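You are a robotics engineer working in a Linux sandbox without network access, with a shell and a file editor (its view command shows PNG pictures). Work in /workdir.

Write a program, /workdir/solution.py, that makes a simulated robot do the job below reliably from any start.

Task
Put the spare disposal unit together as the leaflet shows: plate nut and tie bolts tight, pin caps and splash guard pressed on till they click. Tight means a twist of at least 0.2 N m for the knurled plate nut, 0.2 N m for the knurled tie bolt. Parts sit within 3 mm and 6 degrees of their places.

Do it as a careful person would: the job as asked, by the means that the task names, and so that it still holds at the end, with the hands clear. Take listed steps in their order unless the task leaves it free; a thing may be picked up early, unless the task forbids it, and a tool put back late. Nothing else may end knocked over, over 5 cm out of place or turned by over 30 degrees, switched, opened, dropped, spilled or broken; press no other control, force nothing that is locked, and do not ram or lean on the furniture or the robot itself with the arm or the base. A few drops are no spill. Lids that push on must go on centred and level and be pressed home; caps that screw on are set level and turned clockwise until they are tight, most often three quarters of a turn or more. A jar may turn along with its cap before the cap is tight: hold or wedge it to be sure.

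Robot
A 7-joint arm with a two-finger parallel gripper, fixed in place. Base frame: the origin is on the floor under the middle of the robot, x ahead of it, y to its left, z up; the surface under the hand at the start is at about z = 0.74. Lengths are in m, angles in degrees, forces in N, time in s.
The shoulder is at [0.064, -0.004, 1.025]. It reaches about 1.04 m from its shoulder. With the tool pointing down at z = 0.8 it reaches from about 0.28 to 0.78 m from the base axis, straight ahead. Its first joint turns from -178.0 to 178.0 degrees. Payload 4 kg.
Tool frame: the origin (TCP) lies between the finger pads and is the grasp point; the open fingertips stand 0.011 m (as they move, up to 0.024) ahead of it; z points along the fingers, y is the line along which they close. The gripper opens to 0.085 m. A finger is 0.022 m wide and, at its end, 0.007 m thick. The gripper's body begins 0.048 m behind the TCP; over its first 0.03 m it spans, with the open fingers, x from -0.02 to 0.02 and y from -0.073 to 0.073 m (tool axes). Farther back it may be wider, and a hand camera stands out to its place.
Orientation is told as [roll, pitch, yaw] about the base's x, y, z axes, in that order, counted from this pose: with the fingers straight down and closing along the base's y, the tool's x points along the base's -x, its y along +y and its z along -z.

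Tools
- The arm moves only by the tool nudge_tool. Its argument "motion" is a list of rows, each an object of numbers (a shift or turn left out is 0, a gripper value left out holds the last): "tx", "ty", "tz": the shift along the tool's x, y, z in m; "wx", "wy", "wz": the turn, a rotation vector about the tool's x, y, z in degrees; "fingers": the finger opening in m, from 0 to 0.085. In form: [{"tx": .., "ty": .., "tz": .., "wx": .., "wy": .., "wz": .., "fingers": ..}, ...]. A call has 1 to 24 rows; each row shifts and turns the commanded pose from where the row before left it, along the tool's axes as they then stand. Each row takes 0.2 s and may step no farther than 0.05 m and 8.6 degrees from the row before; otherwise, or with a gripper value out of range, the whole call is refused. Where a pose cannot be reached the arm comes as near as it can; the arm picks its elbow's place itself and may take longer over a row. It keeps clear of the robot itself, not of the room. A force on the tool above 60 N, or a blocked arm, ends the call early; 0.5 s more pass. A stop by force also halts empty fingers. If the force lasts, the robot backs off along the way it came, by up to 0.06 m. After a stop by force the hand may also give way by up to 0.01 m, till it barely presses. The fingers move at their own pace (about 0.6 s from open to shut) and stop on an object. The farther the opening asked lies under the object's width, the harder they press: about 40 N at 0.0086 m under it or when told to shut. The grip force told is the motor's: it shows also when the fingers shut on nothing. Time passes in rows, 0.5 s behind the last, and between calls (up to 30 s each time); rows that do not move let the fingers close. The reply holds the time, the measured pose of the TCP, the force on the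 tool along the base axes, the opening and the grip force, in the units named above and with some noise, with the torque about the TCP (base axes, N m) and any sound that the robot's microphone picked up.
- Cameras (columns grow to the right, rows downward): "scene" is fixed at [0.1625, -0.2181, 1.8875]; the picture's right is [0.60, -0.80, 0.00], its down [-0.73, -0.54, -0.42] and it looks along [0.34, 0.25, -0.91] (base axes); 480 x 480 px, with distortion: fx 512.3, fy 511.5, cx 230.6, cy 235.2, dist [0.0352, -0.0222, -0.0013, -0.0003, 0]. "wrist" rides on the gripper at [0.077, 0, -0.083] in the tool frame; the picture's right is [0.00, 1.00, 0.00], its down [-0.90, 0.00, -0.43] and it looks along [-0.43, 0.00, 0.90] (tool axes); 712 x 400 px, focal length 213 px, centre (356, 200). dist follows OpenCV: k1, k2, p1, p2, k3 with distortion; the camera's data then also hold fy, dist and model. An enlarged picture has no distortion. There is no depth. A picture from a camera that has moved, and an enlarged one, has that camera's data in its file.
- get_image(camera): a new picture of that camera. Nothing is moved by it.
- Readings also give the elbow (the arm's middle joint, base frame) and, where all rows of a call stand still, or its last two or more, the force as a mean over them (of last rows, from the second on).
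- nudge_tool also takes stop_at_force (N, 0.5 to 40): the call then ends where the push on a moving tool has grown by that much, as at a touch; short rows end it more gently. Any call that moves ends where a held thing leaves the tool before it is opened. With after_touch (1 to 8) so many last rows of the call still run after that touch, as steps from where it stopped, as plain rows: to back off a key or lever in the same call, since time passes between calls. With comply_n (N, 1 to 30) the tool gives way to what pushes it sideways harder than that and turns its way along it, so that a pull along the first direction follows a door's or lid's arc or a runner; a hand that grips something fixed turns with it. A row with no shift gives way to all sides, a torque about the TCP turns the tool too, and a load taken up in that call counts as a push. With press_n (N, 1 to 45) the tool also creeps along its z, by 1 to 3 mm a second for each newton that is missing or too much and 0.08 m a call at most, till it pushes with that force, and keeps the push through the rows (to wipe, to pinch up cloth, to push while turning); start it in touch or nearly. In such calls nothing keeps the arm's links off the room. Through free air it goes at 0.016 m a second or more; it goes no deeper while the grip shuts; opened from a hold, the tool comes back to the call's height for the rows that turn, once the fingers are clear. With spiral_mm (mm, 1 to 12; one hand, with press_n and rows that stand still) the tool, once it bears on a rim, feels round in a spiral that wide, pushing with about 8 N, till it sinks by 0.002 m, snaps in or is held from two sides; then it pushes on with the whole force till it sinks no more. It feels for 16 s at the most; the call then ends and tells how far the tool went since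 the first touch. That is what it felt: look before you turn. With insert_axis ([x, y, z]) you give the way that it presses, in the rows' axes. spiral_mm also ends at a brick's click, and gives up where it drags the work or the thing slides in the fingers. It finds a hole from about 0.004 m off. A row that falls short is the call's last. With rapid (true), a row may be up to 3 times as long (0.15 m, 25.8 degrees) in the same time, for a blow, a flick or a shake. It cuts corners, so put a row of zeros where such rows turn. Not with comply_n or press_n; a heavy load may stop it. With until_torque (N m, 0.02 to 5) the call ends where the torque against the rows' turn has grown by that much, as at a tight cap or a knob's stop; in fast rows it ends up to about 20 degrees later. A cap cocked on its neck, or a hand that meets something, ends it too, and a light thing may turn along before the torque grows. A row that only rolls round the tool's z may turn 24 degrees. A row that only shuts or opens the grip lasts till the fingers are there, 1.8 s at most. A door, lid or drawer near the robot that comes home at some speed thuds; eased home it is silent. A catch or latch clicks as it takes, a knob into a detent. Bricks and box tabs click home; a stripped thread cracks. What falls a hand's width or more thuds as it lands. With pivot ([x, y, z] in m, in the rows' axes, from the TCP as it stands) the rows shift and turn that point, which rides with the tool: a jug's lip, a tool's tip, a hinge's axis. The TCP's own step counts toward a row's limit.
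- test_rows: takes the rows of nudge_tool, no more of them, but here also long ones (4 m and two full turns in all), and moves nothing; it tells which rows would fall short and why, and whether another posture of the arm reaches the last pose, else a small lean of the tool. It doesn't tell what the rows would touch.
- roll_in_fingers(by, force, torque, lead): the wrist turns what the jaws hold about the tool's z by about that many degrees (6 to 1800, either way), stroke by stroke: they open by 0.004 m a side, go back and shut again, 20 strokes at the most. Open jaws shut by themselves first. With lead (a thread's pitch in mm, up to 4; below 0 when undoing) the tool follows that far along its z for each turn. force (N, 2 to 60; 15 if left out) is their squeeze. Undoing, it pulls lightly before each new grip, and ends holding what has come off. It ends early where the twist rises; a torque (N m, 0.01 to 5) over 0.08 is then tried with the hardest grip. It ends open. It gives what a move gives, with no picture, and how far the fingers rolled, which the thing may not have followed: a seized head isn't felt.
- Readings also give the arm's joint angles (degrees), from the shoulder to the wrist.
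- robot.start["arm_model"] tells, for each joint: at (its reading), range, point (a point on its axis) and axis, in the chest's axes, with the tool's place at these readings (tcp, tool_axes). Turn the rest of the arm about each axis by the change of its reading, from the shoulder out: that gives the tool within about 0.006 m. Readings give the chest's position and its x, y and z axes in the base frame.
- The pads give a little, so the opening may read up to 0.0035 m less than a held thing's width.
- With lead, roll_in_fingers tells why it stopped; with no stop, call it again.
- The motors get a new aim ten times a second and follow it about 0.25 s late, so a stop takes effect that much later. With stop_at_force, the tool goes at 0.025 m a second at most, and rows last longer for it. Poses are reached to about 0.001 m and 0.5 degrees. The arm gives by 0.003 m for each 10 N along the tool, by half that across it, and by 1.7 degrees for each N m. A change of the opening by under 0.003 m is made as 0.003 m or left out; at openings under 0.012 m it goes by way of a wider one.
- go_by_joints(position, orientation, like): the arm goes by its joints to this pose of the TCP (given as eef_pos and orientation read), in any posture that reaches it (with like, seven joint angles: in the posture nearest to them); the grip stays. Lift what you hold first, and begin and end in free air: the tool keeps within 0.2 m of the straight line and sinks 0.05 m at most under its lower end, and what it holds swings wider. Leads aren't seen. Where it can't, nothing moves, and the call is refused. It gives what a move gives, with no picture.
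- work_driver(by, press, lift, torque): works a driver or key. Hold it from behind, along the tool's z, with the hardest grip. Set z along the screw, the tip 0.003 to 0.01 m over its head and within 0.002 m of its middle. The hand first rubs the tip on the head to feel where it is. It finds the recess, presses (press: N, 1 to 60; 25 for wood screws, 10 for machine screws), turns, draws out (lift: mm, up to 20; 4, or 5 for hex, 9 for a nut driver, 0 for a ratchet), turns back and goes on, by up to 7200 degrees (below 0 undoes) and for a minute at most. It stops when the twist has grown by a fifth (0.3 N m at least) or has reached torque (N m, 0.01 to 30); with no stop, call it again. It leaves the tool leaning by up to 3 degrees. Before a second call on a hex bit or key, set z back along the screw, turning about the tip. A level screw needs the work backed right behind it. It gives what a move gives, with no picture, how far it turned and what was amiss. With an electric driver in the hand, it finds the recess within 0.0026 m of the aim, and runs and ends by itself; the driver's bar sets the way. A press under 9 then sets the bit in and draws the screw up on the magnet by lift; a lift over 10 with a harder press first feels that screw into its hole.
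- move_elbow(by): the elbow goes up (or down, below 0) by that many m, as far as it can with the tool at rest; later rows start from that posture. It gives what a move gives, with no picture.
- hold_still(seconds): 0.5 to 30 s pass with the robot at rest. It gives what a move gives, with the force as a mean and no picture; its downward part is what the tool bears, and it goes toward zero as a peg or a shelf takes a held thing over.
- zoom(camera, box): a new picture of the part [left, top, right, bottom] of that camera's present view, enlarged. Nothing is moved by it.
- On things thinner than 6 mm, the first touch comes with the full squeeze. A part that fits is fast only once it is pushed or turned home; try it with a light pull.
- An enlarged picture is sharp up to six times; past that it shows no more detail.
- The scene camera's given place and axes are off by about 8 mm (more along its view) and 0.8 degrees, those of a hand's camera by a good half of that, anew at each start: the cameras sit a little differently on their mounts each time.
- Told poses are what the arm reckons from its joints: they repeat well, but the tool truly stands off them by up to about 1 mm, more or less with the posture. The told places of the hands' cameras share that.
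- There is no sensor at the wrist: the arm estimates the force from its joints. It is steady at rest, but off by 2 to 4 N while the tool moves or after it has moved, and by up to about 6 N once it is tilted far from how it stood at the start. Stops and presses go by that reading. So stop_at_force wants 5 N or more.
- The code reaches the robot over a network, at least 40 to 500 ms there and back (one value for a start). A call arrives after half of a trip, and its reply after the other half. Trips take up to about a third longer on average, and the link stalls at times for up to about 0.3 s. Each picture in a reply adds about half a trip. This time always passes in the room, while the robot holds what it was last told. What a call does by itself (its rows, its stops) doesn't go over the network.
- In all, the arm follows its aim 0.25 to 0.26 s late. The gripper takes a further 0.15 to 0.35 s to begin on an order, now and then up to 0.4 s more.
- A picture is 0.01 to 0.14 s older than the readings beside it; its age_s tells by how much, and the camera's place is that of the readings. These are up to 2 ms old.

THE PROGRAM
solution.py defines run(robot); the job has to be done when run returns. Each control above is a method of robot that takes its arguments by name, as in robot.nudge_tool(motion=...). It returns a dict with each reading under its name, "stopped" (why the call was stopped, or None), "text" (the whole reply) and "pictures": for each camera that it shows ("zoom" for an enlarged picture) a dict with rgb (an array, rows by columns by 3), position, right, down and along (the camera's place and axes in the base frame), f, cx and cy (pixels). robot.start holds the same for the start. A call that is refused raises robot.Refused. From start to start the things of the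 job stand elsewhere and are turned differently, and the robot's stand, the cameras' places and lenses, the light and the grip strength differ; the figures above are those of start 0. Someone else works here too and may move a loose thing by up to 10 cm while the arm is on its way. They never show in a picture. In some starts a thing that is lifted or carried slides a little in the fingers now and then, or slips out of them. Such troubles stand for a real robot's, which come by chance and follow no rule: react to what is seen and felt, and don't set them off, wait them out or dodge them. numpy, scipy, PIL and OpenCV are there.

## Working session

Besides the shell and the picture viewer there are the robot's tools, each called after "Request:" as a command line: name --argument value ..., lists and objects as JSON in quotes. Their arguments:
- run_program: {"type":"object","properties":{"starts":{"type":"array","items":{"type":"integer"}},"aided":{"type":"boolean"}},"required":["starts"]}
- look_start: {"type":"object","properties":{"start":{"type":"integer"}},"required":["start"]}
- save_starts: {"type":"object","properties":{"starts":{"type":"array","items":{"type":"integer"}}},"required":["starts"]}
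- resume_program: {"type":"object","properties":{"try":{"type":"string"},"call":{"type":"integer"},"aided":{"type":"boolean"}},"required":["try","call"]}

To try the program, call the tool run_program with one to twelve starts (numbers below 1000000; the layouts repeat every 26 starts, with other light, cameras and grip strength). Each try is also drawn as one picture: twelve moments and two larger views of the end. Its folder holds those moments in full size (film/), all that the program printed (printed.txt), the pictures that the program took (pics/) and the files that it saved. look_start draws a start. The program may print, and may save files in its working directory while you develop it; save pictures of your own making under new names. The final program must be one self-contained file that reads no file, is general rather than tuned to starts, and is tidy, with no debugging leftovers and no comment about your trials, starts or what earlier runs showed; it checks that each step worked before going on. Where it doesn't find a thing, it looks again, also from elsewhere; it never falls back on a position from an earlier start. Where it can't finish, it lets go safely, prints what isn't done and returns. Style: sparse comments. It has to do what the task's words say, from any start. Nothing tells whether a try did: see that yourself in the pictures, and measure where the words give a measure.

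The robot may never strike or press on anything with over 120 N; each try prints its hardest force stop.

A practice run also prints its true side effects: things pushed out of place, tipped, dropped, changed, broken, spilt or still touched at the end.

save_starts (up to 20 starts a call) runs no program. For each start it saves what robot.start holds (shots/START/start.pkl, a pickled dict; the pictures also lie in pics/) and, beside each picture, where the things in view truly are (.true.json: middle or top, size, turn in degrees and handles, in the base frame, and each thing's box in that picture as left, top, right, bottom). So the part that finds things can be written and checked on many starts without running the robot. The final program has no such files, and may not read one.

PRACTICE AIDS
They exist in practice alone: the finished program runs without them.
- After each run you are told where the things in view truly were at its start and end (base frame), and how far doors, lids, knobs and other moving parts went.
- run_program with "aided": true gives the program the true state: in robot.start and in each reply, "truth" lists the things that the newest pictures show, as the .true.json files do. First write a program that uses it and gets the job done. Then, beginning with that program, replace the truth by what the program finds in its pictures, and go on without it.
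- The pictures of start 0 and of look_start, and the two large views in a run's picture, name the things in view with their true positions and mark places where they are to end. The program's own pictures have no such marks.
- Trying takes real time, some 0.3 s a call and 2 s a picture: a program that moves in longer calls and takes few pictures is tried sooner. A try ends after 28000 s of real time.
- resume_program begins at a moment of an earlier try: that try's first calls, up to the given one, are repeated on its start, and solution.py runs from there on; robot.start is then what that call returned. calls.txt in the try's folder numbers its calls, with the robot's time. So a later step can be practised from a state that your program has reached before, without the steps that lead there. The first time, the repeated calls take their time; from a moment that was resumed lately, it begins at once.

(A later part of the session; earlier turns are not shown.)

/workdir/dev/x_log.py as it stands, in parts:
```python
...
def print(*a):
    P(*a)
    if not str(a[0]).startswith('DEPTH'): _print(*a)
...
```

View /workdir/sheets040/pair_a.png

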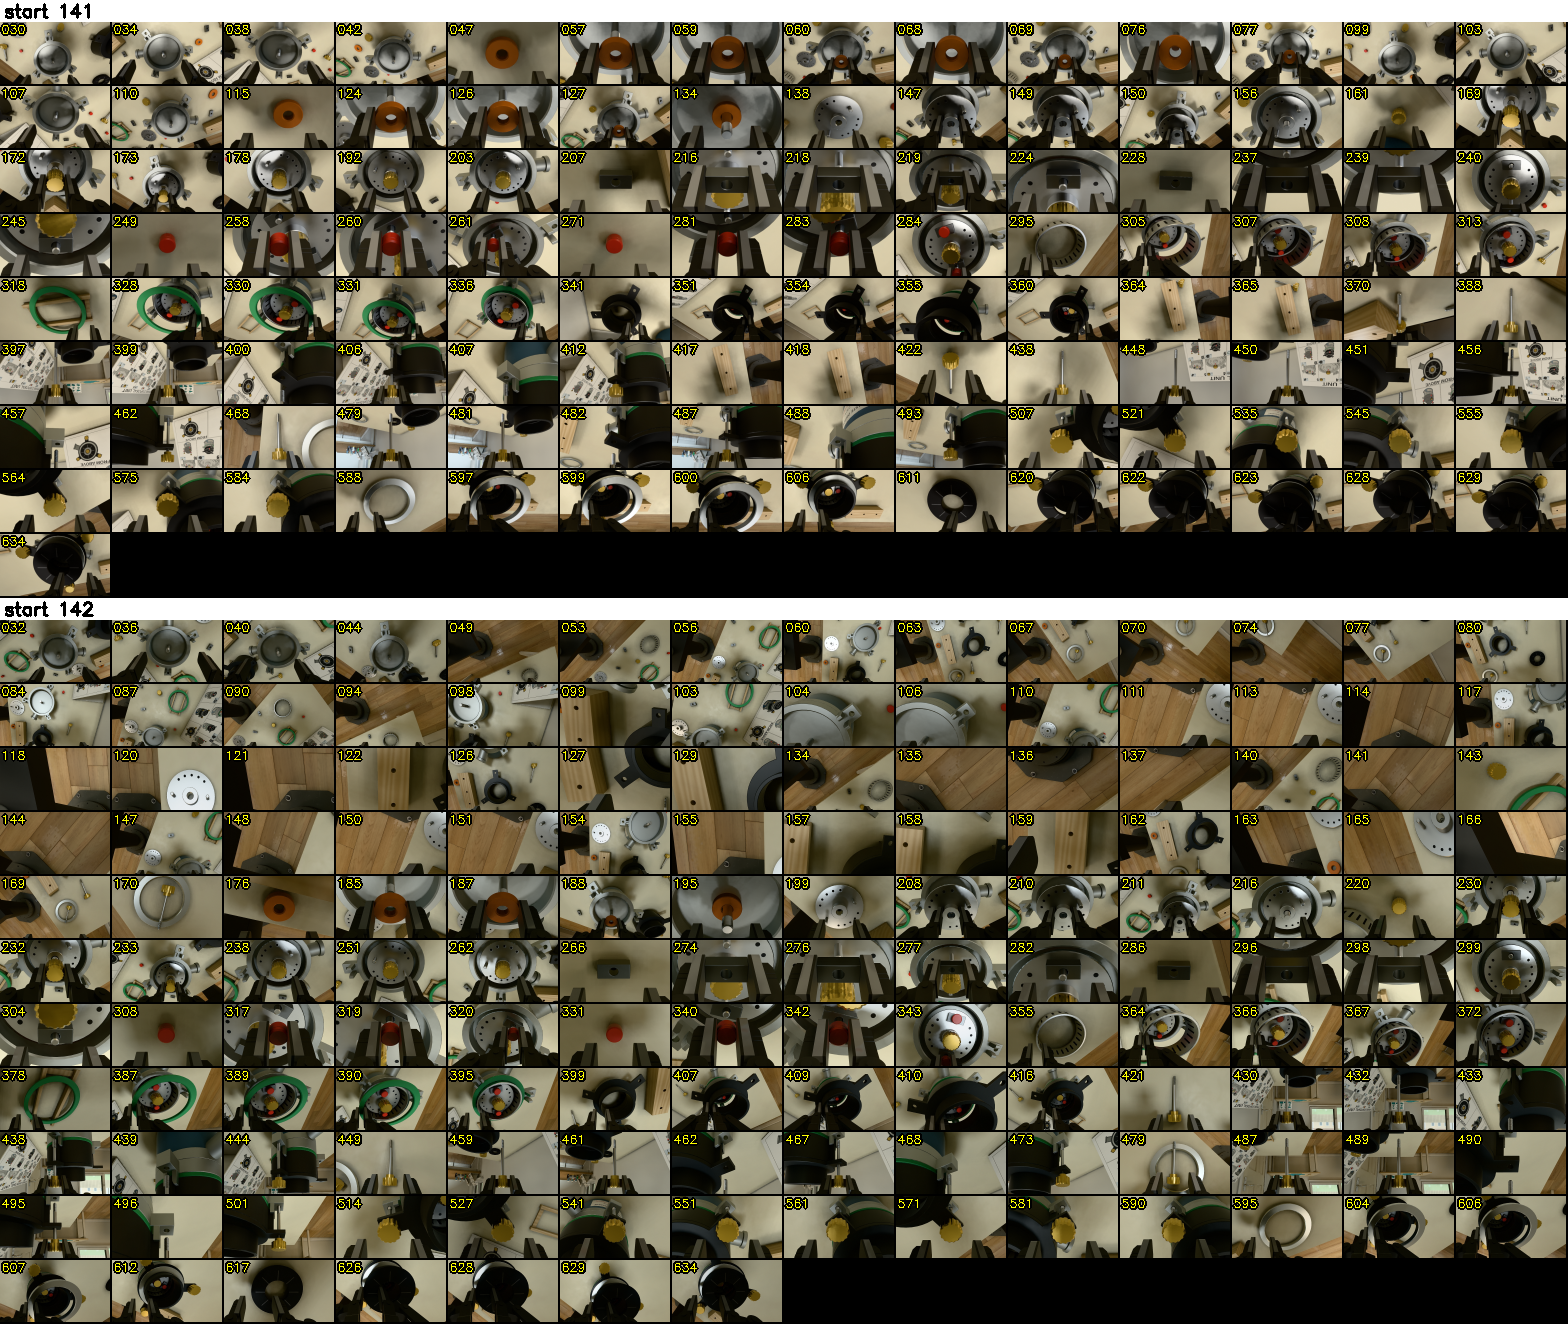

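View /workdir/sheets040/pair_b.png

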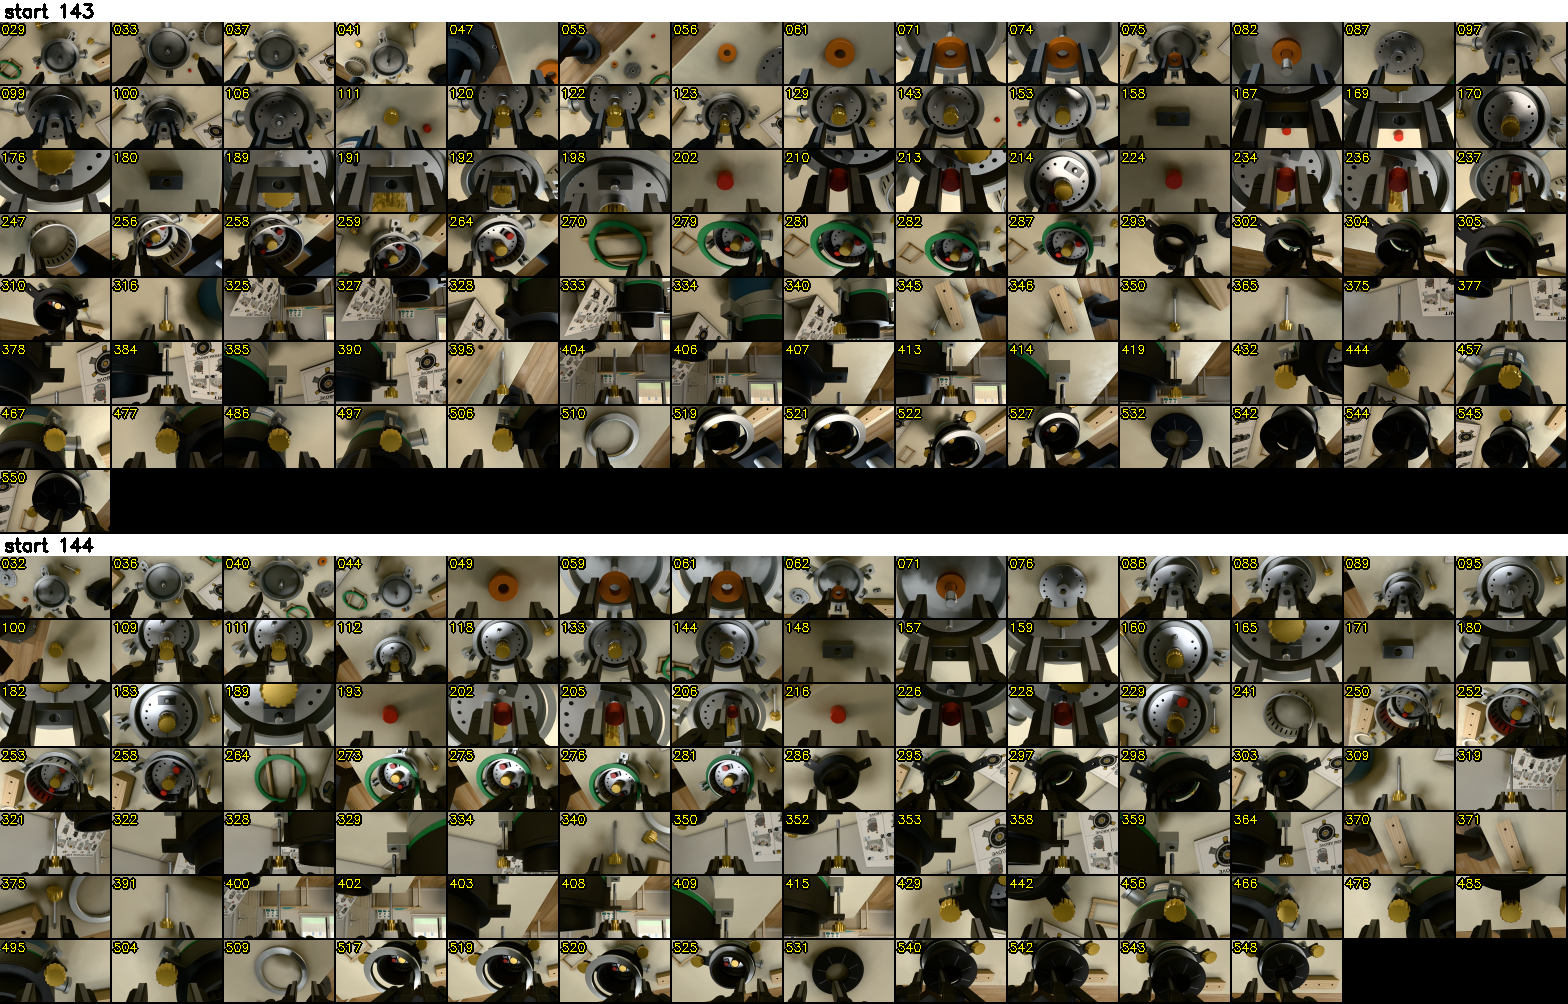

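View /workdir/sheets040/pair_c.png

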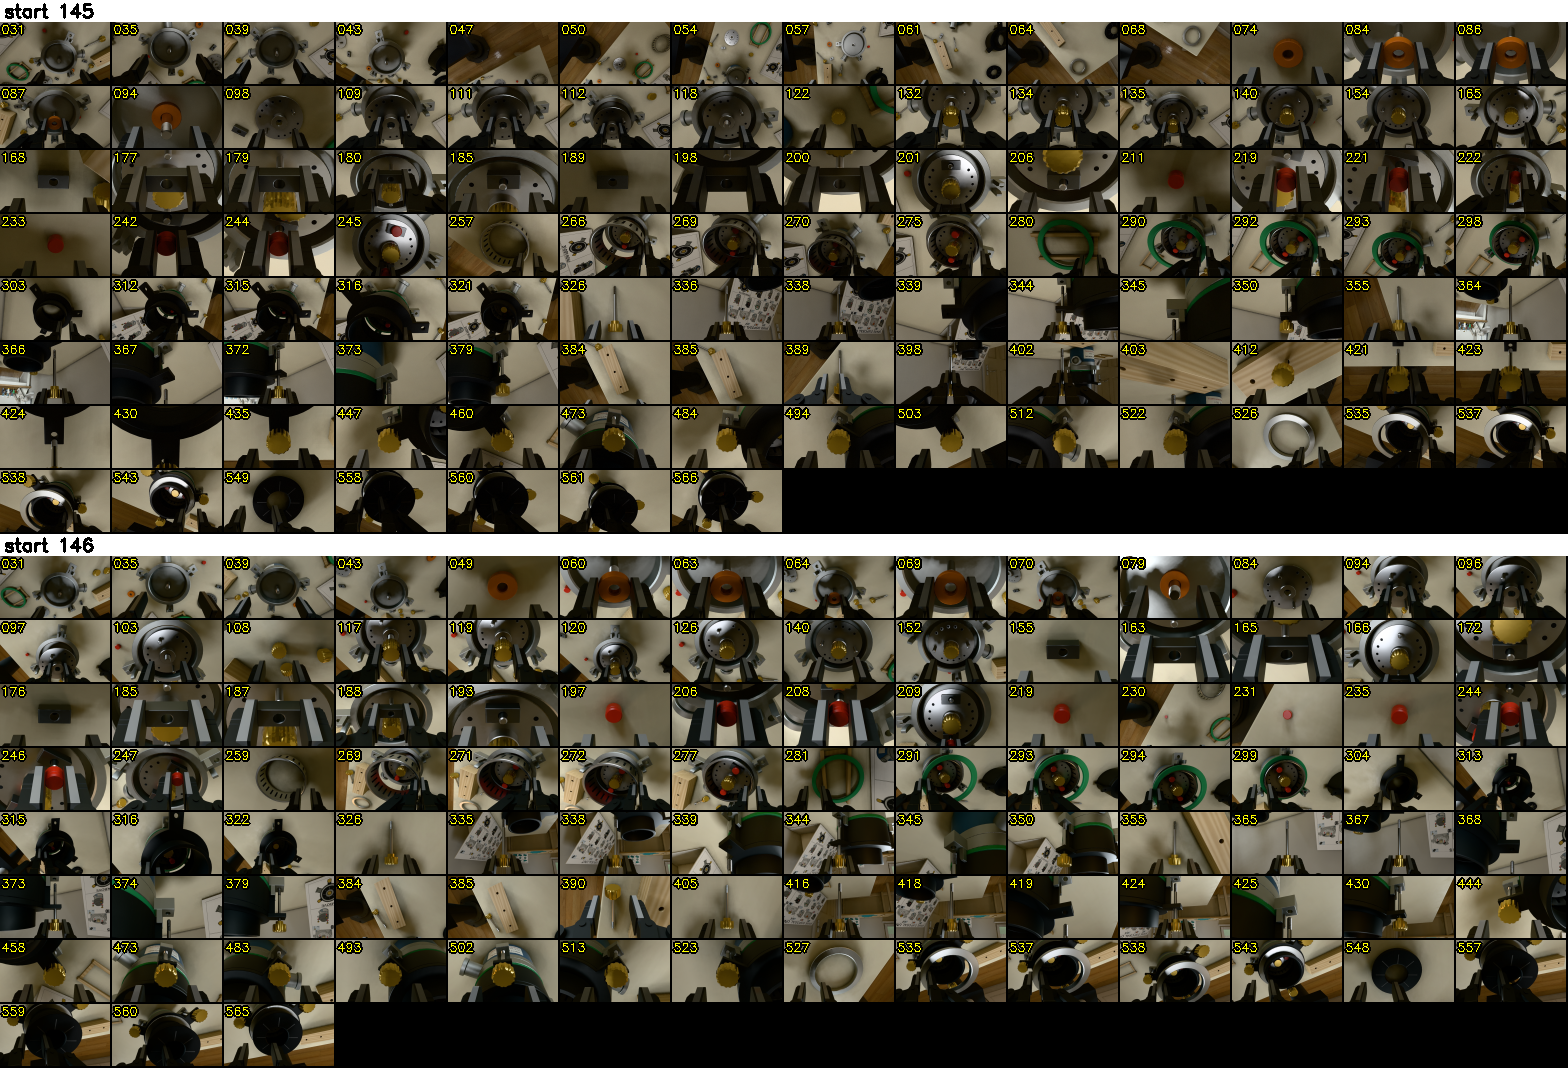

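View /workdir/sheets040/pair_d.png

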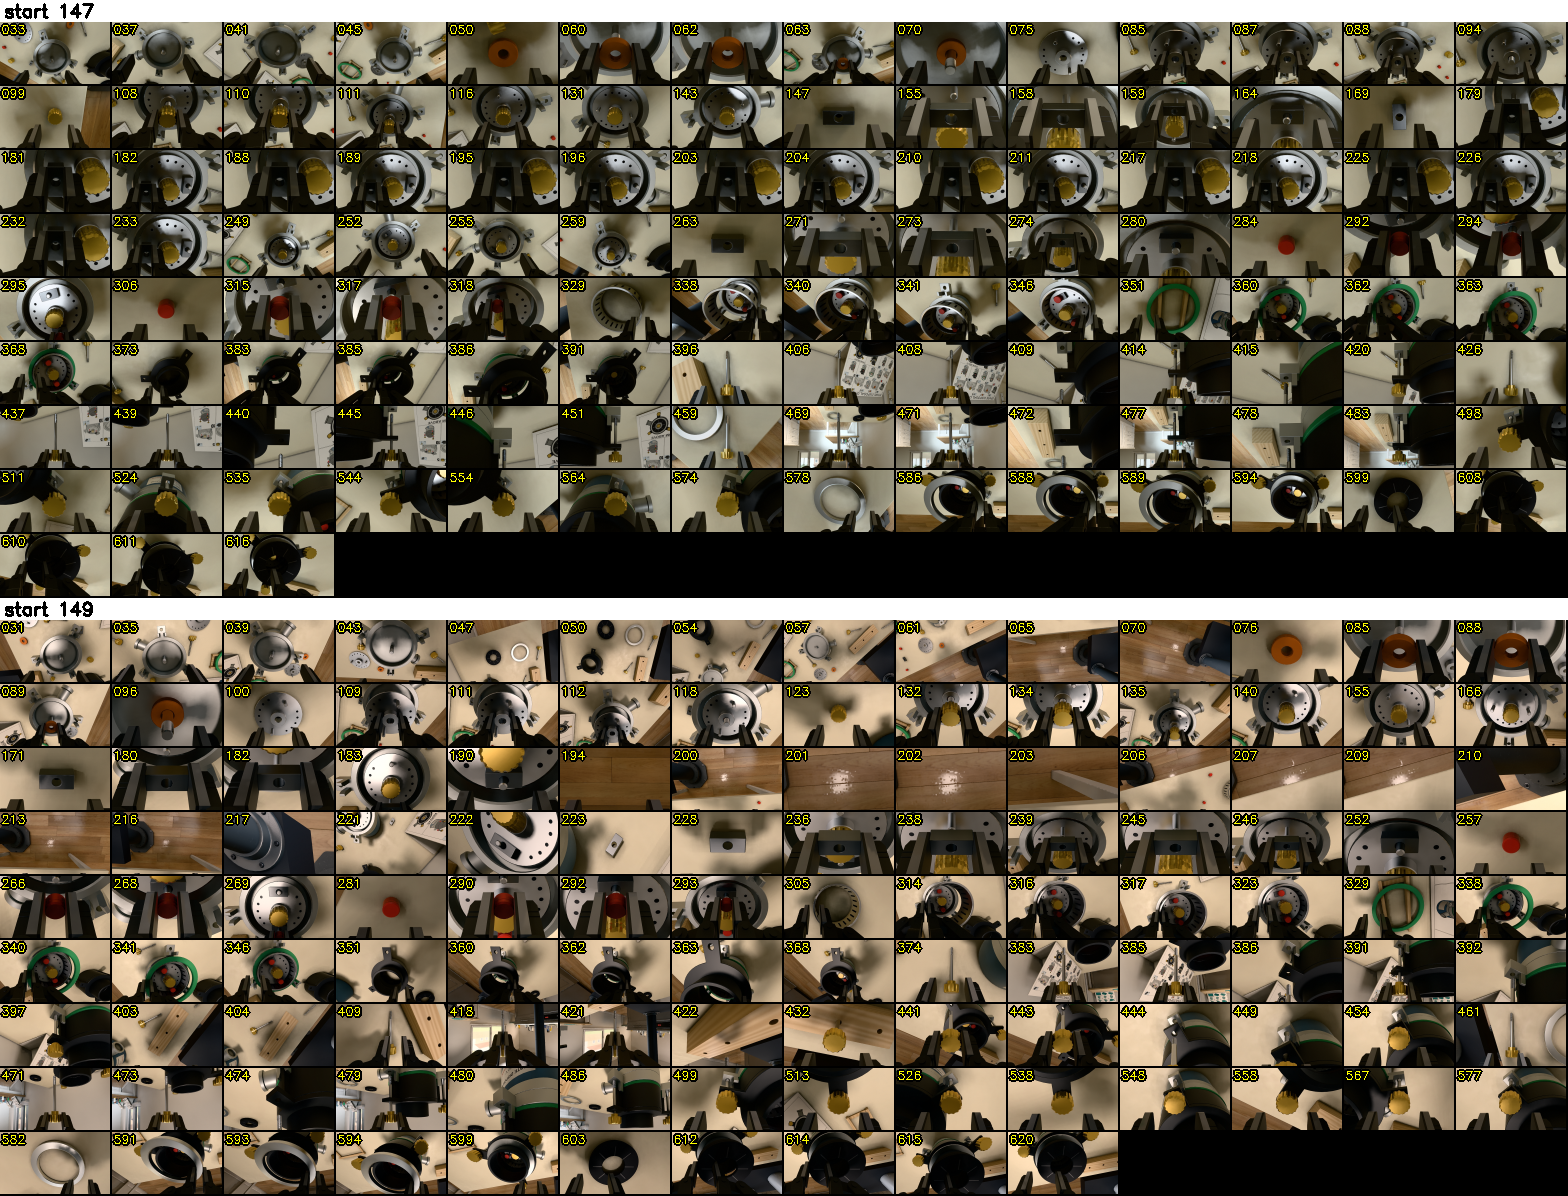

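View /workdir/sheets040/pair_e.png

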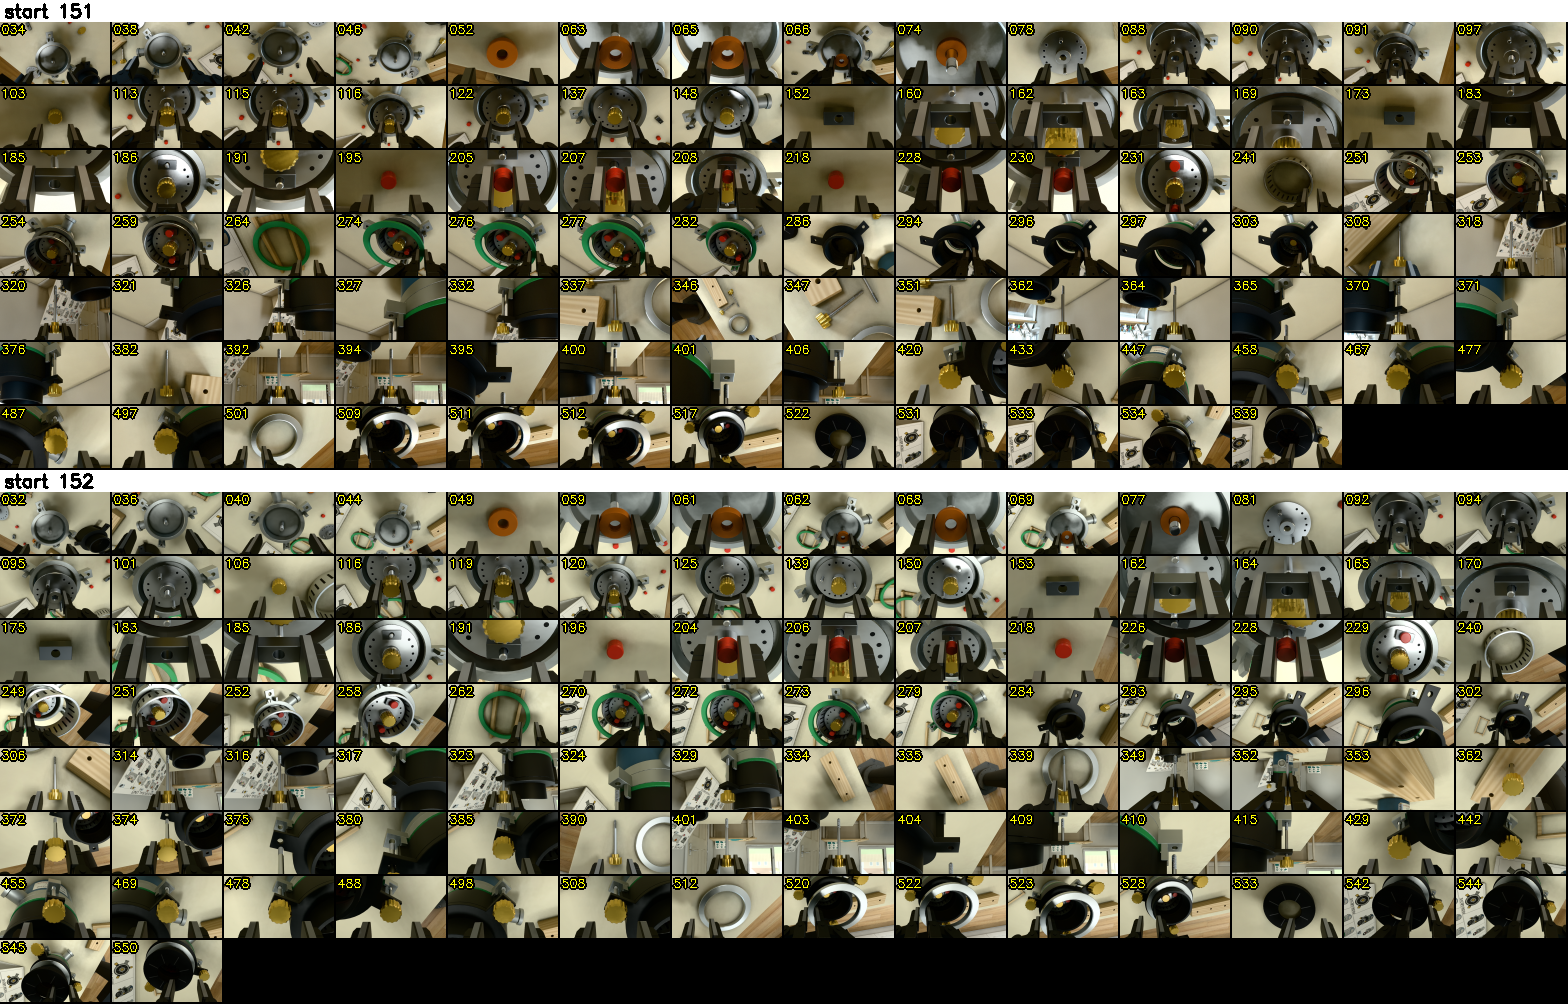

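```bash
cd /workdir; python3 - <<'E'
import glob, os
for n, a, b in ((146,219,230),(146,235,244),(150,664,676),(150,687,695),(151,337,346),(151,351,362)):
    d='runs/040_start%d'%n
    ids=sorted(int(os.path.basename(f).split('_')[0]) for f in glob.glob(d+'/pics/*_zoom.png'))
    calls=open(d+'/calls.txt').read().splitlines()
    z=[i for i,c in enumerate(calls) if c.endswith('zoom')]
    print(n,a,b,' | '.join(c.split(' ',1)[1] for c in calls[z[ids.index(a)]:z[ids.index(b)]+1]))
E
cmp solution.py keep/solution_040.py && cmp solution.py runs/040_start141/solution.py && echo "solution.py is the tested file"; grep -nE "open\(|imread|pickle|truth|sleep|hold_still|print\(" solution.py
```

```text
146 219 230 500.6 s zoom | 501.9 s nudge_tool | 503.9 s nudge_tool | 505.1 s nudge_tool | 506.9 s nudge_tool | 508.0 s nudge_tool | 509.4 s nudge_tool | 510.9 s nudge_tool | 512.9 s go_by_joints | 513.8 s nudge_tool | 513.9 s zoom
146 235 244 519.4 s zoom | 520.6 s nudge_tool | 522.6 s nudge_tool | 523.8 s nudge_tool | 525.4 s nudge_tool | 526.6 s nudge_tool | 528.2 s nudge_tool | 530.0 s go_by_joints | 531.0 s nudge_tool | 531.1 s zoom
150 664 676 2107.7 s zoom | 2109.0 s nudge_tool | 2111.2 s nudge_tool | 2112.5 s nudge_tool | 2114.0 s nudge_tool | 2116.5 s nudge_tool | 2118.8 s go_by_joints | 2120.2 s nudge_tool | 2121.7 s nudge_tool | 2123.9 s nudge_tool | 2128.9 s go_by_joints | 2130.1 s nudge_tool | 2130.3 s zoom
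150 687 695 2143.3 s zoom | 2144.7 s nudge_tool | 2146.8 s nudge_tool | 2148.2 s nudge_tool | 2149.7 s nudge_tool | 2152.1 s nudge_tool | 2154.2 s go_by_joints | 2155.3 s nudge_tool | 2155.5 s zoom
151 337 346 707.4 s zoom | 708.9 s nudge_tool | 710.9 s nudge_tool | 712.1 s nudge_tool | 713.3 s nudge_tool | 714.6 s nudge_tool | 716.3 s nudge_tool | 719.4 s go_by_joints | 720.4 s nudge_tool | 720.5 s zoom
151 351 362 734.1 s zoom | 735.6 s nudge_tool | 737.5 s nudge_tool | 739.4 s nudge_tool | 740.8 s nudge_tool | 744.4 s nudge_tool | 746.6 s go_by_joints | 748.9 s go_by_joints | 751.2 s go_by_joints | 752.5 s nudge_tool | 752.6 s zoom
solution.py is the tested file
2018:        print("The disposal unit is put together.")
2021:        print("Stopped, as %s. Not done: %s." % (trouble, ", ".join(undone).replace("_", " ")))
```

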